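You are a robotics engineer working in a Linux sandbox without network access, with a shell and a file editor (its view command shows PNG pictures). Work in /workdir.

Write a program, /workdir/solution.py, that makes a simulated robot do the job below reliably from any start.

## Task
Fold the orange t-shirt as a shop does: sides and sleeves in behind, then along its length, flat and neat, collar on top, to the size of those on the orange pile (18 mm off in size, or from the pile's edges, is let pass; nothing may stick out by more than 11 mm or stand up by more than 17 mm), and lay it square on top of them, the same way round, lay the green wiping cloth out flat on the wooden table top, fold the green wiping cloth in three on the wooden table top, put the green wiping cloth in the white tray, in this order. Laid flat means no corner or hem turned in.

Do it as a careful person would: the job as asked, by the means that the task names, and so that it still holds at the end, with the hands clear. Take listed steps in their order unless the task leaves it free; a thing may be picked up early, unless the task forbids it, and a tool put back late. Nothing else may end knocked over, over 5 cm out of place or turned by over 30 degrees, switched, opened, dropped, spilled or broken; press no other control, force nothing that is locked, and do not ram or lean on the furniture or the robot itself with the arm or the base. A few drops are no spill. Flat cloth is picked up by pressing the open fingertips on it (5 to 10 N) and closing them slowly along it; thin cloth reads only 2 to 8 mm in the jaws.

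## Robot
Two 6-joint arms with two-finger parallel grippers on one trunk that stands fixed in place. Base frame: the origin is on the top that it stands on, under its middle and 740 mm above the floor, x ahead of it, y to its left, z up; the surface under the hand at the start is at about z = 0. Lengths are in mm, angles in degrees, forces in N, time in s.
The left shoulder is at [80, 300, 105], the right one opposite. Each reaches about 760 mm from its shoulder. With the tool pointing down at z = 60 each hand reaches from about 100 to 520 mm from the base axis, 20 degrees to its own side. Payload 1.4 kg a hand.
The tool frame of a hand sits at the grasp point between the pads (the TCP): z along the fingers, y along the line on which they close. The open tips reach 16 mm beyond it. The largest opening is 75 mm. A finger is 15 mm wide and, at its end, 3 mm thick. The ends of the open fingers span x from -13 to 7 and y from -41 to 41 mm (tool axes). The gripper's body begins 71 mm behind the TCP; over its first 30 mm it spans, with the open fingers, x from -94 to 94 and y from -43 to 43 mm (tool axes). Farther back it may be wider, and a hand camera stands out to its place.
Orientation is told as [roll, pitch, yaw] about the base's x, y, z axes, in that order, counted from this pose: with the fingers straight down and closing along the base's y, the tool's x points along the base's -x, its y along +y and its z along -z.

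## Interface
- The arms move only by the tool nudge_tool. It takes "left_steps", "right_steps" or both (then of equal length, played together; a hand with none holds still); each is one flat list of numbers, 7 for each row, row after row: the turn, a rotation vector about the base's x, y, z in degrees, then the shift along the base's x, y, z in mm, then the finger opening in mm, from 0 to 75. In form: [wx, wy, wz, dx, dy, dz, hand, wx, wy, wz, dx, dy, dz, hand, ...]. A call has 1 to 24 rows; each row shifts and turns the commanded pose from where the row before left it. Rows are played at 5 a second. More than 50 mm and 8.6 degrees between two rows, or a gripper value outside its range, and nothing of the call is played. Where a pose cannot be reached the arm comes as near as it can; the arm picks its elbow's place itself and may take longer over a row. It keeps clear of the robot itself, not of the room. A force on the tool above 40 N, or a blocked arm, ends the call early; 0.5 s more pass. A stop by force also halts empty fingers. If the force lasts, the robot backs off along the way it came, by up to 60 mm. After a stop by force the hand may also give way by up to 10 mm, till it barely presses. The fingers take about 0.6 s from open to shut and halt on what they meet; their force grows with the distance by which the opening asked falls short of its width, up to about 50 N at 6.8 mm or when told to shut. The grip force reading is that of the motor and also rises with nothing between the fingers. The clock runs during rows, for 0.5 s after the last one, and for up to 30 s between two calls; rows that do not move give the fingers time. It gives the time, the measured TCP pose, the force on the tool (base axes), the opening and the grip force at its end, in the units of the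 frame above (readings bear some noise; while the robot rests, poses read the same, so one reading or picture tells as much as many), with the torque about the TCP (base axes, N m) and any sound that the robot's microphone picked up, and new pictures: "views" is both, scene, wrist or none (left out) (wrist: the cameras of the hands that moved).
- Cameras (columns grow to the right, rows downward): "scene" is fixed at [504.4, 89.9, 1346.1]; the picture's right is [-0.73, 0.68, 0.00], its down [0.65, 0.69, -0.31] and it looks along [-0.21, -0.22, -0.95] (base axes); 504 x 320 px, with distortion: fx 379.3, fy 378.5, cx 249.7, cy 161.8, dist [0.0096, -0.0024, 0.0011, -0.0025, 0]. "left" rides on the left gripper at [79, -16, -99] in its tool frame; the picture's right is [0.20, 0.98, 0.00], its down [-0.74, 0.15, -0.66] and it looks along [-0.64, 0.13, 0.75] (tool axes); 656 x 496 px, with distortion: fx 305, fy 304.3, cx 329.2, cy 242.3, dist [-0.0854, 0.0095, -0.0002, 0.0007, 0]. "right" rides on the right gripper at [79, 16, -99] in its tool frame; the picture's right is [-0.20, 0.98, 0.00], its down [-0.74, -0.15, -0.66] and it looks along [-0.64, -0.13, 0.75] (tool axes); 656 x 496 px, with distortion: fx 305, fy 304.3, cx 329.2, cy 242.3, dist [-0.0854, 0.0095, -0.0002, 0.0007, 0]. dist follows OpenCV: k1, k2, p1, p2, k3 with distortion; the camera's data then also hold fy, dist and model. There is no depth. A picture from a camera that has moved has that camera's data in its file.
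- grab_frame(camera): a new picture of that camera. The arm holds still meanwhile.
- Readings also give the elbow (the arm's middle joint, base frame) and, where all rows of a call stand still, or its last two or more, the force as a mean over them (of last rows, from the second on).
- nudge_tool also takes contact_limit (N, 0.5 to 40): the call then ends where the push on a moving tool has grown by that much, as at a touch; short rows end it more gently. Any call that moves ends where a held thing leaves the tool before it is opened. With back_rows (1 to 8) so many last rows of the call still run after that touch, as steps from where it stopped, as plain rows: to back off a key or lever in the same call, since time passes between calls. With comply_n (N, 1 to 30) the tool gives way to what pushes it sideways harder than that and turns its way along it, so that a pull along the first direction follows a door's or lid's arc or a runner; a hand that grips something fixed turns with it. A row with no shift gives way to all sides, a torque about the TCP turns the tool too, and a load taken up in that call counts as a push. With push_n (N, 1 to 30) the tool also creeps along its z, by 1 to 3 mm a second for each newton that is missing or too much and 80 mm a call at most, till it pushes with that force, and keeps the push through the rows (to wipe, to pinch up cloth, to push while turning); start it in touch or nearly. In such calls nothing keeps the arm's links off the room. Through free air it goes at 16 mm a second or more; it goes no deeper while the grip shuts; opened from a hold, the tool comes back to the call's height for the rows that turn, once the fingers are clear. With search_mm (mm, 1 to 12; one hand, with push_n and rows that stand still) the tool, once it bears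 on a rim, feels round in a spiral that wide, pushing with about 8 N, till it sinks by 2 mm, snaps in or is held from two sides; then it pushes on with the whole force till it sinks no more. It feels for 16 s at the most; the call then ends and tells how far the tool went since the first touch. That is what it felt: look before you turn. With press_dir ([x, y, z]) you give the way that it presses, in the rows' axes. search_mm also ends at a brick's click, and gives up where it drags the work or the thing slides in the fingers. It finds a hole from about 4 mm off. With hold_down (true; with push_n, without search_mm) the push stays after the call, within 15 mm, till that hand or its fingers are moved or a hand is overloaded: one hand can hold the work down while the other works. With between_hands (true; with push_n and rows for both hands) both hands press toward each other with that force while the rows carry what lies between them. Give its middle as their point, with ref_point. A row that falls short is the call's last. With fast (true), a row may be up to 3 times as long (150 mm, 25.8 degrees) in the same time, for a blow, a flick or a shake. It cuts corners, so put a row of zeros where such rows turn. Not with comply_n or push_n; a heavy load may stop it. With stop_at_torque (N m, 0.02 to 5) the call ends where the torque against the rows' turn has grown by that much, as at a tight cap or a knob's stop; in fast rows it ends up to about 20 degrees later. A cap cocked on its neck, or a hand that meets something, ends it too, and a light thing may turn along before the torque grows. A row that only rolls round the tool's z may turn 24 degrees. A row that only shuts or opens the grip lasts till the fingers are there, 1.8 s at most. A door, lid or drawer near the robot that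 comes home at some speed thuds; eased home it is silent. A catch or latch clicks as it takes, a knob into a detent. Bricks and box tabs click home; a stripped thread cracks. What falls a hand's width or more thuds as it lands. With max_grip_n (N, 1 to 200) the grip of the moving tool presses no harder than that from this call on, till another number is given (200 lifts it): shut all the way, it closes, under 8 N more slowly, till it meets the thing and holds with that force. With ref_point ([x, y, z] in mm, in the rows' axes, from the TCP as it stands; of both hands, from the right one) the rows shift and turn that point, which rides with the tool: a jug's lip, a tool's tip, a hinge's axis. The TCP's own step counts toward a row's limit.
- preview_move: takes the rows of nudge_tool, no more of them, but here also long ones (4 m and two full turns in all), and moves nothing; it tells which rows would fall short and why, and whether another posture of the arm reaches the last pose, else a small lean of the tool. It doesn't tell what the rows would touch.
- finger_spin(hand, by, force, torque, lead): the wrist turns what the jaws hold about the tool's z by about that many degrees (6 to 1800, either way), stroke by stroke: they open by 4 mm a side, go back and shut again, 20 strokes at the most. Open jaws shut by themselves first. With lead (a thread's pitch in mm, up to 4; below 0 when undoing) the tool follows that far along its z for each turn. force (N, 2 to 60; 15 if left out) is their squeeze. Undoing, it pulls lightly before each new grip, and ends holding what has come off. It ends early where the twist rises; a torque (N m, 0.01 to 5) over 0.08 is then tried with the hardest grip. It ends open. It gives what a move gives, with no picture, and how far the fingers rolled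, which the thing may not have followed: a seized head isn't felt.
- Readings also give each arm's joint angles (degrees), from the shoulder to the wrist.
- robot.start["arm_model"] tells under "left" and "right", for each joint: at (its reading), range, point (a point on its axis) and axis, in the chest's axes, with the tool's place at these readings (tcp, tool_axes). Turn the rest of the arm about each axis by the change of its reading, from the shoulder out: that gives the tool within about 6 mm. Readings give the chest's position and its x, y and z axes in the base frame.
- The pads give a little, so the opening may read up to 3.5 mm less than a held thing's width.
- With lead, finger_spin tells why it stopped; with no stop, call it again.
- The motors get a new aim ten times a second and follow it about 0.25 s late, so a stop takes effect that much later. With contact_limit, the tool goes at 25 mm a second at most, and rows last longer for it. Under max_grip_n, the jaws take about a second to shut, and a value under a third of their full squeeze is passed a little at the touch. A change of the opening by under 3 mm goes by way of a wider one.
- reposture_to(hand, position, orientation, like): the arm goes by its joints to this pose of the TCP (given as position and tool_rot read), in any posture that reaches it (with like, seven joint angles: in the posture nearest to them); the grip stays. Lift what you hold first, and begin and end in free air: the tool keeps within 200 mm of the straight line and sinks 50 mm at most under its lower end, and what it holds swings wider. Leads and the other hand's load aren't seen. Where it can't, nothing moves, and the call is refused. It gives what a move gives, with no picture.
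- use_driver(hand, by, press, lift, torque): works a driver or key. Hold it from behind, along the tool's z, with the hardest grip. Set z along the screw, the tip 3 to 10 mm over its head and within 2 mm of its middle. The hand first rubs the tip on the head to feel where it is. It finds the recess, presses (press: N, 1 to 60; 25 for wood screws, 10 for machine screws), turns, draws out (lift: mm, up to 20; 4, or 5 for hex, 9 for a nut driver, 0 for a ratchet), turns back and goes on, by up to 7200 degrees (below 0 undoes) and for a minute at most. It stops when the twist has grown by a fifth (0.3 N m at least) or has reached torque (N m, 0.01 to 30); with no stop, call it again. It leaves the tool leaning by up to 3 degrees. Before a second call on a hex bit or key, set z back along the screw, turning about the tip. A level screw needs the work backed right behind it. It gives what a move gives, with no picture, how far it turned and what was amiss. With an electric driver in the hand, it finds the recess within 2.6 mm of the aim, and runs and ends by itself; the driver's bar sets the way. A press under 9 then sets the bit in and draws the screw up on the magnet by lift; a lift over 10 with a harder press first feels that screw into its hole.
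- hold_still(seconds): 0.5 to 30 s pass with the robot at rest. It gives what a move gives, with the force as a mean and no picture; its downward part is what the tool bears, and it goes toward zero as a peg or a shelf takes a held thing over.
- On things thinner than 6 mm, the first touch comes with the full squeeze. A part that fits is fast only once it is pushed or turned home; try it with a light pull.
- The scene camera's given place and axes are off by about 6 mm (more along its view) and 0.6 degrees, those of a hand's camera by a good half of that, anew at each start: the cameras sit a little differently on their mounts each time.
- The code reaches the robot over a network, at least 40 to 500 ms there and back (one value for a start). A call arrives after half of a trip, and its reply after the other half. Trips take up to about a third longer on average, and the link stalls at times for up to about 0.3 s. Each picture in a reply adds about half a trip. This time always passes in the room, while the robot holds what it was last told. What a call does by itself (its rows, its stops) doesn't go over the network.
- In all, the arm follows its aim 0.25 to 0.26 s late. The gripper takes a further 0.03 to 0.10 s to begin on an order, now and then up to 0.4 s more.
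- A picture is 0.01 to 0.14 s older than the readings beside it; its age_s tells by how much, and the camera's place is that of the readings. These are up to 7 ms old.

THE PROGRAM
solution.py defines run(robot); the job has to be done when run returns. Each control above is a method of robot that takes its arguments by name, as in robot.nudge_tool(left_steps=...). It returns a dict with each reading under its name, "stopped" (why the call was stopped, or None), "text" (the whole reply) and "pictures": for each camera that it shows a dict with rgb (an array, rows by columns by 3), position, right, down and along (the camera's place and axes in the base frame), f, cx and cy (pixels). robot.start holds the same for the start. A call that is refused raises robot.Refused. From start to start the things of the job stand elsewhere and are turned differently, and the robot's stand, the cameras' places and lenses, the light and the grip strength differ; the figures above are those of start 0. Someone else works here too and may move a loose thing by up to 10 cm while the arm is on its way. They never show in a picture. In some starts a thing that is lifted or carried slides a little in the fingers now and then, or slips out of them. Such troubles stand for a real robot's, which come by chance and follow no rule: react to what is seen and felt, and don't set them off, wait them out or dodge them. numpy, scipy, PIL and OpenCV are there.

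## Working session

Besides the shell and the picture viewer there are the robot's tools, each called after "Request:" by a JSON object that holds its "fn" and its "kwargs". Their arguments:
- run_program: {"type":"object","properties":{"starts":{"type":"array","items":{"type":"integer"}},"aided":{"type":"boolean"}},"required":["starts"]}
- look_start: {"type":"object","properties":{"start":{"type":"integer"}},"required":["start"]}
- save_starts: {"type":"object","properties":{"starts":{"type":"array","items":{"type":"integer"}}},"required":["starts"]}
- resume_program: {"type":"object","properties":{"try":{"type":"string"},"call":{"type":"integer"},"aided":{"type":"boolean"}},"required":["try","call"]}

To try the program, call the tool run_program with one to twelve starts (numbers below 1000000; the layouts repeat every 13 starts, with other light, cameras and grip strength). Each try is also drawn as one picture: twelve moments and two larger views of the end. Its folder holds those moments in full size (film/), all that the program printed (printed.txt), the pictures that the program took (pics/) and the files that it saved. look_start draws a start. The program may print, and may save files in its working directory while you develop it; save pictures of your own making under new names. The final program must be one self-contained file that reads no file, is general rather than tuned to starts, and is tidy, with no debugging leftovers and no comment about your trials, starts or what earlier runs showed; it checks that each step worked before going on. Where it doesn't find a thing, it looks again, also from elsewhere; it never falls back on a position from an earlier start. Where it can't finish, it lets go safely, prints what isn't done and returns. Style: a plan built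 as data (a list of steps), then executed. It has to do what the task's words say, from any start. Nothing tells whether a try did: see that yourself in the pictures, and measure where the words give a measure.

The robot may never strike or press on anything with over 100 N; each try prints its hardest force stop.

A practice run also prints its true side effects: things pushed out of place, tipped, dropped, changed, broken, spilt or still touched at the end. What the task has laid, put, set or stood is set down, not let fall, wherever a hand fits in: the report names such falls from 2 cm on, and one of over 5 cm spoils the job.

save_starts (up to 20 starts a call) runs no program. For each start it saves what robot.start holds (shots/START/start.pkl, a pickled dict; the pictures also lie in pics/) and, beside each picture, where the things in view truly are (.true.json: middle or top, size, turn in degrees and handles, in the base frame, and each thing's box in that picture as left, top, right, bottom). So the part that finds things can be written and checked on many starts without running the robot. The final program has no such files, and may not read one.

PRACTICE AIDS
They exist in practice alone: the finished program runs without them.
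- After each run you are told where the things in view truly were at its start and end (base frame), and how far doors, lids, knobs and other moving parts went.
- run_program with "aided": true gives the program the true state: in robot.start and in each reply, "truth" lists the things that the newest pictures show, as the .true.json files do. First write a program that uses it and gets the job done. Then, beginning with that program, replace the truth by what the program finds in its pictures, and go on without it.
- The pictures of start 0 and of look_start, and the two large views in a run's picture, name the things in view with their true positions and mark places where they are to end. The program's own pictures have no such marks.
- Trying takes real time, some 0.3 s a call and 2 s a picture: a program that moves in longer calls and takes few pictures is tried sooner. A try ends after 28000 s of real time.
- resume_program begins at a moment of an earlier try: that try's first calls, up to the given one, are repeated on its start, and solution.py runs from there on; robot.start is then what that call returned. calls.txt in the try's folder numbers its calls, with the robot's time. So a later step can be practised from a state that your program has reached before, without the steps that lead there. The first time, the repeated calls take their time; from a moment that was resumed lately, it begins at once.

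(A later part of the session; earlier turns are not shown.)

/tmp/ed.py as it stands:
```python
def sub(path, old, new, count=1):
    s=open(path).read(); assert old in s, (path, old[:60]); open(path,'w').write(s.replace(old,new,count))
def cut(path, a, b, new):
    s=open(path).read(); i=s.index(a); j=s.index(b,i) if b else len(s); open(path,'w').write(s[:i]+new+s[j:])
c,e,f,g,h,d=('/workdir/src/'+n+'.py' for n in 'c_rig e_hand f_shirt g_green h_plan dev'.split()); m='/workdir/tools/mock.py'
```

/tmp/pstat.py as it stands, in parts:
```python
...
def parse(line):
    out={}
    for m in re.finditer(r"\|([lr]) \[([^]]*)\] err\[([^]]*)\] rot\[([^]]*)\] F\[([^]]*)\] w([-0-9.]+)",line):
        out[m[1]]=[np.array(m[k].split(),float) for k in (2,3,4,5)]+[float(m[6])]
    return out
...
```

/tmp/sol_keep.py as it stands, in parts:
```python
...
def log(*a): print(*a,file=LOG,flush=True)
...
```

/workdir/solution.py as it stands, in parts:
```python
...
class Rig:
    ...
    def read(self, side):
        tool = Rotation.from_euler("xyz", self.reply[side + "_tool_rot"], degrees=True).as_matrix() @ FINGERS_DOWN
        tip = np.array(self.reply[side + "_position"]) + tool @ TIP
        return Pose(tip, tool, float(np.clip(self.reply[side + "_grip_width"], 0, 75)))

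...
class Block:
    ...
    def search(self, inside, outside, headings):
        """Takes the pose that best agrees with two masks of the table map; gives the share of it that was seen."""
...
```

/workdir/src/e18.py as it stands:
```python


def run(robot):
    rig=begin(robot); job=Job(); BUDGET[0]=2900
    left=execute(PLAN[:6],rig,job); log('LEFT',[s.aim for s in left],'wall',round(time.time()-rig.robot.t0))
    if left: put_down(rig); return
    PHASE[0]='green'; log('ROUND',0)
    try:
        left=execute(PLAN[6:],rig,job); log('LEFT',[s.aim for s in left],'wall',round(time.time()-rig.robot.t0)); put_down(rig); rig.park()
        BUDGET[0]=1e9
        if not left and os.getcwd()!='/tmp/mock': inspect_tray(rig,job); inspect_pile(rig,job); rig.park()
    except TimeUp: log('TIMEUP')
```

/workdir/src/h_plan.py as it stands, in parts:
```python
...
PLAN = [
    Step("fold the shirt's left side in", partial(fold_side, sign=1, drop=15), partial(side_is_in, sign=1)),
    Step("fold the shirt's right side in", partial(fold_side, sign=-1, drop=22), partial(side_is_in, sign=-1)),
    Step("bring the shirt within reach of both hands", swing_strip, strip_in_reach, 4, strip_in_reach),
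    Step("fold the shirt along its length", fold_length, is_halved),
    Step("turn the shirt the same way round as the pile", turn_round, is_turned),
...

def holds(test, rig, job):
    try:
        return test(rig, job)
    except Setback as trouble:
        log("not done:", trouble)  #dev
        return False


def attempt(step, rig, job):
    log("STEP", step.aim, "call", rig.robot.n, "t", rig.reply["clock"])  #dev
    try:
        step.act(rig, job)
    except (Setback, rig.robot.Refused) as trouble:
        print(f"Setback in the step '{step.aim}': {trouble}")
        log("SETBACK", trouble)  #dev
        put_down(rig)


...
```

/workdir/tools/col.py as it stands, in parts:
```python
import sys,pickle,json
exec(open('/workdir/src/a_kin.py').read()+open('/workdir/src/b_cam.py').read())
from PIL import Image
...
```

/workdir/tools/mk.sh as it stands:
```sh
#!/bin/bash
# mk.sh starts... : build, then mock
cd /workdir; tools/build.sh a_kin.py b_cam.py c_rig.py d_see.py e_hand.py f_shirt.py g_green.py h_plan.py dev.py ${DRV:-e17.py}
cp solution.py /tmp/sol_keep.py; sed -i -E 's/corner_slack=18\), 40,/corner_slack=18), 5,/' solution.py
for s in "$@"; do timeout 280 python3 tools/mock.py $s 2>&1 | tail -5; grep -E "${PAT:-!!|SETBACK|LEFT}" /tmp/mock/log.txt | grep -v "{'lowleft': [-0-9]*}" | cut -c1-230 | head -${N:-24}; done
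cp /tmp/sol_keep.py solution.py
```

```bash
cd /workdir && cat > /tmp/an/lint.py <<'E'
import ast,builtins,re,symtable
src=open('/workdir/solution.py').read(); tree=ast.parse(src)
top=symtable.symtable(src,'s','exec')
glob={s.get_name() for s in top.get_symbols() if s.is_assigned() or s.is_imported() or s.is_namespace()}
def walk(t):
    for s in t.get_symbols():
        if s.is_global() and s.is_referenced() and s.get_name() not in glob and not hasattr(builtins,s.get_name()): print('UNDEFINED',s.get_name(),t.get_name(),t.get_lineno())
        if t.get_type()=='function' and s.is_local() and not s.is_referenced() and s.get_name()!='_':
            def used(c): return any(x.get_name()==s.get_name() and x.is_free() for x in c.get_symbols()) or any(used(k) for k in c.get_children())
            if not any(used(c) for c in t.get_children()): print('unused',('param' if s.is_parameter() else 'local'),s.get_name(),t.get_name(),t.get_lineno())
    for c in t.get_children(): walk(c)
walk(top)
for n in sorted(glob):
    if len(re.findall(r'\b'+n+r'\b',src))<2: print('unused global',n)
for c in ast.walk(tree):
    if isinstance(c,ast.ClassDef):
        for f in c.body:
            if isinstance(f,ast.FunctionDef) and not f.name.startswith('__') and not re.search(r'\.'+f.name+r'\b',src): print('unused method',c.name,f.name)
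attrs=set(re.findall(r'self\.(\w+)',src))
for a in attrs:
    if len(re.findall(r'\.'+a+r'\b',src))<2: print('attr once',a)
print(len(src.splitlines()),'lines; longest',max(map(len,src.splitlines())))
for k,l in enumerate(src.splitlines(),1):
    if re.search(r'truth|log\(|show\(|report\(|open\(|pickle|#dev|start \d',l): print(k,l[:120])
    if '#' in l and not l.startswith('# ---'): print('comment',k,l[:140])
E
python3 /tmp/an/lint.py; sed -n '/^# -* the shirt/,/^# -* the green cloth/p' solution.py
```

```text
unused param self easy_lean 134
unused param tip easy_lean 134
unused param heading easy_lean 134
unused param roll easy_lean 134
unused param .0 genexpr 186
unused local a at 277
unused param self rows_along 327
unused local k rows_along 327
unused local n between 329
unused param .0 genexpr 330
unused param self droop 411
unused local q0 by_joints 419
unused local q1 by_joints 419
unused param .0 genexpr 463
unused param .0 genexpr 464
unused local sign hide_gripper 537
unused param .0 genexpr 549
unused param .0 genexpr 565
unused param least_area patches 578
unused param .0 genexpr 615
unused param eye distance 635
unused param pose distance 635
unused param .0 genexpr 727
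unused param .0 genexpr 771
unused param reach misfit 783
unused param sighting locate 957
unused param patch locate 957
unused param .0 genexpr 1003
unused param .0 genexpr 1005
unused local ways settle 1008
unused param .0 genexpr 1022
unused param .0 genexpr 1023
unused param .0 genexpr 1024
unused param share come_down 1066
unused local shutting close_on 1072
unused local effort close_on 1072
unused param effort shutting 1079
unused local path let_go 1111
unused param shift bring 1125
unused param z bring 1125
unused local mean survey 1176
unused param .0 genexpr 1178
unused local z genexpr 1178
unused local lifted hand_over 1194
unused local path hand_over 1194
unused param force pat 1226
unused local start fold_side 1314
unused local strip strip_in_reach 1363
unused local way swing_strip 1369
unused param .0 genexpr 1380
unused local middle fold_length 1394
unused local pose fold_length 1394
unused local spot flatten_pile 1470
unused param .0 genexpr 1511
unused param .0 genexpr 1617
unused param cloth end_corners 1623
unused param heading end_corners 1623
unused param way end_corners 1623
unused param rig edge_grips 1635
unused param cloth edge_grips 1635
unused param margin edge_grips 1635
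unused local line edge_grips 1635
unused local angle __init__ 1649
unused param .0 genexpr 1651
unused param rows follow 1677
unused param .0 genexpr 1696
unused param .0 genexpr 1743
unused param .0 genexpr 1846
unused param .0 genexpr 1885
unused param .0 genexpr 1911
unused local start draw_near 1940
unused param .0 genexpr 1985
unused param .0 genexpr 1986
unused param .0 genexpr 2060
unused global run
attr once rows_along
attr once JOINTS
attr once STIFFNESS
attr once jacobian
2060 lines; longest 162
515         logs = np.log(smooth + 6)
1550     shade, best = np.log(cv2.GaussianBlur(picture.rgb[..., 1].astype(np.float32), (0, 0), 0.6) + 6), 0.0
# --------------------------------------------------------------- the shirt

PILE_OUTLINE = ((122, 88), (100, 96), (50, 103), (-10, 107), (-75, 108), (-102, 98), (-120, 84))
PILE_TOP, PACKET_THICKNESS = 41.0, 24.0
STRIP_Z, PACKET_Z = 7.0, 10.0
HALF_WIDTH = 97.0
CUFF = Touch(outside=12, thickness=3, scoop=10)
SHOULDER = Touch(outside=10, thickness=6, scoop=15, force=5)
PACKET = Touch(outside=12, thickness=13, scoop=25, lead=2, least=4.7, deeper=8)


class Job:
    """What is known so far about the things on the table."""

    def __init__(self):
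        self.pile = Block("orange", PILE_OUTLINE, 6.0, 33.0)
        self.shirt_at = self.axis = self.green_at = self.mat = self.tray = None
        self.stacked, self.smoothings, self.lays = False, 0, []


def find_shirt(rig, job, level):
    """The shirt's patch on the table map; the pile is found along with it."""
    pile = job.pile

    def shirt_in(picture):
        eye = picture.position
        above = eye[:2] + (TABLE.points().reshape(-1, 2) - eye[:2]) * (eye[2] - pile.level) / (eye[2] - level)
        clear = pile.pose is None or pile.distance(above, eye, pile.pose).reshape(TABLE.shape) > 5
        found = picture.patches("orange", level, 100000 if job.shirt_at is None else 30000, clear)
        near = [patch for patch in found if job.shirt_at is None or np.linalg.norm(patch.centre - job.shirt_at) < 200]
        return near[0] if near else None

    def pile_in(picture):
        inside = picture.mapped(picture.score["orange"] > 0, pile.level) & (shirt.field > 12)
        before = pile.pose
        if pile.search(inside, picture.mapped(picture.wood, pile.level) & ~inside, np.arange(-42, 43, 3)) < 0.25:
            pile.pose = before
            return None
        align(pile, [Sighting(picture, "orange")])
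        return pile

    shirt = seek(rig, shirt_in, "the shirt")
    job.shirt_at = shirt.centre
    rig.obstacles[seek(rig, pile_in, "the pile")] = PILE_TOP
    return shirt


def find_axis(rig, job, sign):
    """The shirt, and its axis: from its symmetry while it is spread, later from its folded left edge if that has moved."""
    shirt = find_shirt(rig, job, CLOTH_Z)
    axis, misfit = shirt_frame(shirt) if sign > 0 else (job.axis, 0)
    if sign < 0:
        top = axis.local(shirt.outline)[:, 0].min()
        offset, slope = fit_line([(u, side_of(shirt, axis, top + u, 1) - HALF_WIDTH - 4) for u in np.linspace(70, 440, 12)])
        if max(abs(top), abs(offset), abs(offset + 480 * slope)) > 22:
            axis = Frame(axis.place(top, offset), axis.heading + math.degrees(slope))
    if job.axis is None or misfit < 3.5 and (sign < 0 or cuff_of(shirt, axis, sign)):
        job.axis = axis
    return shirt, job.axis


def side_is_in(rig, job, sign):
    shirt, axis = find_axis(rig, job, sign)
    return (axis.local(shirt.outline)[:, 1] * sign).max() < HALF_WIDTH + 26


def fold_edge(rig, line, sign):
    """Offset and slope of a side fold's edge from its line, outward; None if the arm hides too much of it."""
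    picture = rig.look("scene")
    local = line.local(picture.on_level(picture.edge_pixels("orange")[0], STRIP_Z)) * [1, sign]
    local = local[(local[:, 0] > 60) & (local[:, 0] < 470) & (np.abs(local[:, 1] - 8) < 38)]
    if len(local) < 18 or np.ptp(local[:, 0]) < 160:
        return None
    offset, slope = fit_line(local)
    return offset + 2, slope


def fold_side(rig, job, sign, drop):
    """Takes a sleeve by its cuff, or else what sticks out most, and lays it over in a low arc, which draws the side along."""
    (shirt, axis), side, short = find_axis(rig, job, sign), "right", 18.0
    cuff, normal = cuff_of(shirt, axis, sign), axis.heading + 90 * sign
    edge = np.mean(cuff, axis=0) if cuff else shirt.outermost(normal)
    if cuff:
        normal = heading_of(cuff[1] - cuff[0]) + 90 * sign
    grip = Grip(edge, normal, 28, wrap(normal + 90, 180), CUFF)
    pinch(rig, shirt, {side: grip})

    line = Frame(axis.place(0, sign * HALF_WIDTH), axis.heading)
    u, v = line.local(grip.jaws)
    start, z = grip.pose.tip[:2], grip.pose.tip[2]
    end, inward = rig.offsets.to_arm(side, line.place(u, -sign * max(sign * v - short, 20))), -sign * line.axes[1]
    heading = wrap(2 * line.heading - grip.heading)

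    def pose(xy, height, share=1.0):
        tool = tool_axes(grip.heading + wrap(heading - grip.heading) * share, 0, sign * 25 * min(1, 1.5 * share))
        return rig.tilted(side, xy, z + height, tool, 0)

    carry(rig, {side: [pose(start + (end - start) * ease(t), 10 + (drop - 3) * t + 0.38 * abs(v) * math.sin(math.pi * t), ease(t))
                       for t in np.linspace(0.1, 1, 10)]})
    for gain in (0.8, 1.0):
        edge = fold_edge(rig, line, sign)
        if edge is None:
            end = end + inward * short * (gain < 1)
            break
        offset, slope = edge
        end = end + inward * np.clip(2 * gain * (offset + slope * u), -4, 45) - line.axes[0] * np.clip(1.6 * slope * abs(v), -20, 20)
        carry(rig, {side: [pose(end, drop + 7 * (gain < 1))]}, speed=80)
    rig.move({side: [pose(end, drop)]}, speed=80)
    let_go(rig, {side: heading - 90 * sign}, 20, 55)


def find_strip(rig, job):
    """The shirt with both sides in, its length and its width. The job's axis then runs from its collar to its hem."""
    strip = find_shirt(rig, job, STRIP_Z)
    frame, length, width = box_frame(strip, job.axis.heading)
    check(length > 420 and width < 2 * HALF_WIDTH + 45, "the shirt does not lie in a strip")
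    job.axis = Frame(frame.place(-length / 2, 0), frame.heading)
    return strip, length, width


def strip_reach(rig, axis, length, width):
    """How near a strip's shoulder lies to the right arm, and how far its hem from the left one."""
    return (np.linalg.norm(axis.place(42, -width / 2 + 10) - rig.arms["right"].base[:2]),
            np.linalg.norm(axis.place(length - 45, width / 2 - 10) - rig.arms["left"].base[:2]))


def strip_in_reach(rig, job):
    strip, length, width = find_strip(rig, job)
    near, far = strip_reach(rig, job.axis, length, width)
    return near > 187 and far < 690


def swing_strip(rig, job):
    """Slides the hem end of the strip to the left, as far as the pile lets it, till both hands reach both of its ends."""
    _, length, width = find_strip(rig, job)
    pivot, pile = job.axis.place(0.15 * length, 0), job.pile
    for heading in np.arange(0, 24.0):
        goal = Frame(pivot - 0.15 * length * along(heading), heading)
        while strip_reach(rig, goal, length, width)[0] < 208:
            goal = Frame(goal.place(3, 0), heading)
        edge = np.array([goal.place(u, width / 2) for u in np.linspace(0, length, 12)])
        if pile.distance(edge, at_height(pile.pose, 1000), pile.pose).min() < 45 or strip_reach(rig, goal, length, width)[1] < 645:
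            break
    start, end = (frame.place(0.75 * length, width / 2 - 25) for frame in (job.axis, goal))
    heading, way = rig.arms["right"].outward((start + end) / 2), end - start + 11 * unit(end - start)
    slide(rig, "right", [(start + way * t, heading + (goal.heading - job.axis.heading) * t) for t in np.linspace(0, 1, 6)], 120)
    job.shirt_at = goal.place(length / 2, 0)


def hem_ahead(rig, side, frame, u, v):
    """How far beyond u a hand's camera sees the hem, by that hand's own readings; 0 if it does not see it."""
    sighting = sight(rig, side, "orange")
    local = (frame.local(sighting.cast(STRIP_Z)[0] - sighting.shift) - [u, v]) * [1, HANDED[side]]
    near = local[(local[:, 0] > -38) & (local[:, 0] < 170) & (local[:, 1] > -80) & (local[:, 1] < 8), 0]
    return float(np.median(near)) if len(near) >= 25 else 0.0


def fold_length(rig, job):
    """Both hands take the shoulders and lay them on the hem.

    If the hem seems farther off to the left hand than to the right one, the outstretched left arm hangs lower than it reads.
    """
    strip, length, _ = find_strip(rig, job)
    frame = job.axis
    grips = {side: CornerGrip(strip, frame, 0, side, 30, 20, SHOULDER._replace(lead=2.0 * (side == "left"))) for side in SIDES}
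    for grip in grips.values():
        grip.view, grip.within = np.zeros(2), 260.0
    pinch(rig, strip, grips)
    local = {side: frame.local(grip.jaws) for side, grip in grips.items()}
    middle = (side_of(strip, frame, length - 40, 1) - side_of(strip, frame, length - 40, -1)) / 2
    hems = {side: rig.offsets.to_arm(side, frame.place(length, middle / 2 + local[side][1] - 2)) for side in SIDES}
    raised = 0.0

    def pose(side, t, lower=0.0):
        start, end = grips[side].pose.tip, hems[side] + (2 - local[side][0]) * frame.axes[0]
        xy = start[:2] + (end - start[:2]) * ease(t)
        z = rig.contact(side, xy) + 10 + 15 * t if side == "right" else 1.5 * rig.contact(side, xy) + 6 + 7 * t + raised
        z += 80 * max(math.sin(math.pi * t), 0) ** 0.7 - lower
        lean = 30 * min(1, 4 * t) * (1 if side == "right" else min(1, 2.5 * (1 - t) * (not lower)))
        tool = held_tool(side, frame.heading, HANDED[side] * 75 * min(1, 2 * t), lean)
        return rig.tilted(side, xy, z, tool, 0)

    carry(rig, {side: [pose(side, t) for t in np.linspace(0, 0.74, 11)[1:]] + [pose(side, 0.83, 22)] * 2 for side in SIDES}, speed=190)
    for limit in (24, 18):
        gaps = {side: hem_ahead(rig, side, frame, *frame.local(hems[side])) for side in SIDES}
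        sunk = max(gaps["left"] - gaps["right"] - 20, 0)
        raised += min(0.45 * sunk, 40)
        for side, gap in gaps.items():
            hems[side] += np.clip(0.9 * (gap - sunk * (side == "left")), -limit, limit) * frame.axes[0]
        if max(map(abs, gaps.values())) < limit:
            break
        carry(rig, {side: [pose(side, 0.83, 22)] * 2 for side in SIDES}, speed=120)
    carry(rig, {side: [pose(side, 0.95, 4), pose(side, 1)] for side in SIDES}, speed=120)
    settle(rig, {side: pose(side, 1) for side in SIDES}, frame.heading)
    let_go(rig, {"left": frame.heading, "right": frame.heading - 45}, 30, 30)
    job.shirt_at = frame.place(0.75 * length, 0)


def find_packet(rig, job):
    """The shirt folded in half, its middle with the heading from fold to collar, its length and its width."""
    packet = find_shirt(rig, job, PACKET_Z).hull()
    frame, length, width = box_frame(packet, job.axis.heading)
    check(abs(length - job.pile.length) < 45 and abs(width - job.pile.width) < 40, "the shirt is not folded to the pile's size")
    return packet, frame, length, width


def is_halved(rig, job):
    return bool(find_packet(rig, job))


def is_turned(rig, job):
    return abs(wrap(find_packet(rig, job)[1].heading - 190)) < 28


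def turn_round(rig, job):
    """Presses on the packet's fold and tows it through a half circle, so that its collar end comes to face the robot."""
    (_, frame, length, _), radius = find_packet(rig, job), 170.0
    first = 180 + wrap(frame.heading - 90) + 90
    axle, goal = frame.place(28 + radius - length / 2, 0), np.array([378.0, min(-205.0, job.pile.pose[1] - 340)])
    course = heading_of(goal - axle) % 360
    if first > 240 or np.linalg.norm(goal - axle) < 60:
        course = first
    stations = [(axle, a) for a in np.linspace(first, course, 3)]
    stations += [(axle + (goal - axle) * t, course) for t in np.linspace(0.2, 1, 5)]
    stations += [(goal, a) for a in np.linspace(course, 384, 14)[1:]]
    try:
        slide(rig, "right", [(centre + radius * along(a), a - 268) for centre, a in stations], 200)
    finally:
        hand = rig.read("right")
        job.axis = Frame(hand.tip[:2], heading_of(hand.tool[:, 1]) - 10)
        job.shirt_at = job.axis.place(90, 0)


def flatten_pile(rig, job, berth):
    """The left hand pats down the corners of the shirt on the pile, or the nearest spots that it reaches."""
    def spot(u, v):
        while np.linalg.norm(berth.pose(rig, "left", u, v, 8, tool_axes(0)).tip[:2] - rig.arms["left"].base[:2]) > 618 and u > 0:
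            u -= 4
        return berth.pose(rig, "left", u, v, 8, tool_axes(0)).shifted(0, 20)

    rig.obstacles[job.pile] = PILE_TOP + 20
    for corners in ([(105, 77), (105, -71)], [(-71, -75), (-71, 83)]):
        if pat(rig, "left", [spot(u, v) for u, v in corners], 8):
            rig.move({"left": [rig.aim["left"].shifted(60 * UP)]})
    rig.obstacles[job.pile] = PILE_TOP + 40


def stack(rig, job):
    """Both hands lift the packet by its shoulders and hem, and draw it out on the pile. They bite deeper into a wide packet."""
    def grip_on(side, skew, back, share):
        depth = 34 + share * np.clip(width - 210, 0, 12)
        return CornerGrip(packet, frame, -length / 2, side, back, min(depth / math.cos(math.radians(skew)), 62), PACKET, skew)

    packet, frame, length, width = find_packet(rig, job)
    frame = Frame(frame.origin, frame.heading + 180)
    berth = Berth(job.pile, PILE_TOP, PILE_TOP + PACKET_THICKNESS / 2, (-20, -4))
    berth.survey(rig, -81, {"left": 100, "right": -75})
    grips = {"left": grip_on("left", 20, 40, 0.35), "right": grip_on("right", -45, 32, 0.7)}
    pinch(rig, packet, grips, False)
    hand_over(rig, grips, frame, length, berth, 26, {side: turn(UP, -frame.heading) @ grip.pose.tool for side, grip in grips.items()})
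    let_go(rig, {side: grip.normal - frame.heading + job.pile.frame.heading for side, grip in grips.items()}, 30, 25)
    job.stacked, rig.obstacles[job.pile] = True, PILE_TOP + 40
    rig.park({"right": -40})
    flatten_pile(rig, job, berth)


def is_stacked(rig, job):
    """Whether the shirt was laid on the pile, and nothing orange lies beside that."""
    if not job.stacked:
        return False
    pile = Block("orange", PILE_OUTLINE, 6.0, PILE_TOP + 0.7 * PACKET_THICKNESS)

    def spread(picture):
        found = [patch for patch in picture.patches("orange", pile.level, 3000) if np.linalg.norm(patch.centre - job.pile.pose[:2]) < 600]
        return max((pile.distance(patch.outline, picture.position, job.pile.pose).max() for patch in found), default=None)

    beyond = seek(rig, spread, "the pile")
    return beyond < 40


# --------------------------------------------------------- the green cloth
```

```bash
cd /workdir && python3 - <<'E'
exec(open('/tmp/ed.py').read())
a='/workdir/src/a_kin.py'
s=open(a).read()
open(a,'w').write('''"""Folds the orange t-shirt onto its pile, then lays the green cloth out, folds it in three and puts it in the white tray.

Things are found on a map of the table that is drawn from the scene camera, and each grip is corrected by a look from the hand's
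own camera. The job is the list PLAN at the end; every step in it comes with a test of its result. Lengths are in mm, angles
in degrees.
"""

'''+s)
sub(h,'''    except Setback as trouble:
        log("not done:", trouble)  #dev
''','''    except (*TROUBLES, rig.robot.Refused):
''')
sub(h,"except (Setback, rig.robot.Refused) as trouble:","except (*TROUBLES, rig.robot.Refused) as trouble:")
sub(h,'''    try:
        step.act(rig, job)
''','''    print(f"At {rig.reply['clock']:.0f} s: {step.aim}")
    try:
        step.act(rig, job)
''')
sub(h,'''print(f"Setback in the step '{step.aim}': {trouble}")''','''print(f"  setback: {trouble}")''')
sub(h,'''

def holds(test''','''
# An outline of an unexpected shape can leave a measurement with no points; that counts as a setback too.
TROUBLES = (Setback, ValueError, IndexError)


def holds(test''')
E
sed -i "s/ | sed 's.*Setback:\/'//" tools/final.sh; cat tools/final.sh; sed -i 's/corner_slack=18\\), 40,/corner_slack=18\\), 28,/' tools/mk.sh; sed -i 's/^TROUBLES = (Setback, ValueError, IndexError)$/&\nTROUBLES = (Setback,)  #dev/' src/h_plan.py
( DRV=e18.py PAT='!!|SETBACK|LEFT' N=8 timeout 120 tools/mk.sh 9 ) 2>&1 | tail -16; tools/final.sh; python3 /tmp/an/lint.py | grep -v "^unused [pl]"; tail -52 solution.py
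```

```text
#!/bin/bash
cd /workdir/src; cat a_kin.py b_cam.py c_rig.py d_see.py e_hand.py f_shirt.py g_green.py h_plan.py | grep -v '#dev$' > ../solution.py
python3 -m py_compile ../solution.py && echo built; rm -rf ../__pycache__; date
built
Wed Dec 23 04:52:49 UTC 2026
At 275 s: fold the green cloth's near third in
At 290 s: bring the green cloth's far end within reach
At 297 s: fold the green cloth's far third in
At 314 s: put the green cloth in the tray
clock 345.8000000000001 cpu 16.450677188
LEFT [] wall 7
   !! {'raised': [622.0, -108.0, 43.0]}
LEFT [] wall 15
built
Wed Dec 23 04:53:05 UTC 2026
unused global run
attr once rows_along
attr once STIFFNESS
attr once jacobian
attr once JOINTS
2071 lines; longest 162
522         logs = np.log(smooth + 6)
1557     shade, best = np.log(cv2.GaussianBlur(picture.rgb[..., 1].astype(np.float32), (0, 0), 0.6) + 6), 0.0
comment 2024 # An outline of an unexpected shape can leave a measurement with no points; that counts as a setback too.
    Step("bring the green cloth within reach of both hands", draw_near, partial(folded_in_reach, share=1 / 3), 6, partial(folded_in_reach, share=1 / 3)),
    Step("put the green cloth in the tray", into_tray, is_in_tray, 5),
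]

# An outline of an unexpected shape can leave a measurement with no points; that counts as a setback too.
TROUBLES = (Setback, ValueError, IndexError)


def holds(test, rig, job):
    try:
        return test(rig, job)
    except (*TROUBLES, rig.robot.Refused):
        return False


def attempt(step, rig, job):
    print(f"At {rig.reply['clock']:.0f} s: {step.aim}")
    try:
        step.act(rig, job)
    except (*TROUBLES, rig.robot.Refused) as trouble:
        print(f"  setback: {trouble}")
        put_down(rig)


def execute(plan, rig, job):
    """Works through the steps and gives those that are not done.

    It goes back to a step that has come undone, and to the first one that can be done anew when a later one has used up its tries.
    """
    index, tries = 0, [0] * len(plan)
    while index < len(plan):
        if holds(plan[index].done, rig, job):
            index += 1
        elif index and plan[index - 1].kept and not holds(plan[index - 1].kept, rig, job):
            index -= 1
        else:
            if tries[index] == plan[index].tries:
                while index and plan[index - 1].kept:
                    tries[index], index = 0, index - 1
            if tries[index] == plan[index].tries:
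                break
            tries[index] += 1
            attempt(plan[index], rig, job)
    return plan[index:]


def run(robot):
    rig = Rig(robot)
    left_over = execute(PLAN, rig, Job())
    put_down(rig)
    rig.park()
    print("Not done: " + "; ".join(step.aim for step in left_over) if left_over else "All steps are done.")
```

```bash
cd /workdir && cp solution.py old/final_039.py && cp -r src old/src_039 && grep -n "solution\|clearance\|log" tools/mock.py | head -12; (cat solution.py; echo; echo "def log(*a): pass"; echo "def clearance(p): return p.hull[:,2].min()") > /tmp/clean_stub.py; cp /tmp/clean_stub.py solution.py; timeout 100 python3 tools/mock.py 9 2>&1 | tail -22; cp old/final_039.py solution.py; rm -rf __pycache__; md5sum solution.py
```

```text
4:S={}; exec(open('/workdir/solution.py').read(),S); globals().update({k:v for k,v in S.items() if not k.startswith('__')})
51:                if clearance(p)<12: msg['low'+d]=round(clearance(p))
59:        if msg: S['log']('   !!',msg)
At 2 s: fold the shirt's left side in
At 22 s: fold the shirt's right side in
At 42 s: bring the shirt within reach of both hands
At 50 s: fold the shirt along its length
At 70 s: turn the shirt the same way round as the pile
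At 86 s: lay the shirt on the pile
At 132 s: lay the green cloth out
At 197 s: lay the green cloth out
At 251 s: lay the green cloth out
At 275 s: fold the green cloth's near third in
At 290 s: bring the green cloth's far end within reach
At 297 s: fold the green cloth's far third in
At 314 s: put the green cloth in the tray
All steps are done.
clock 345.8000000000001 cpu 14.036042943
c6aa05530e6ad12b95d6c8e101b8e416  solution.py
```

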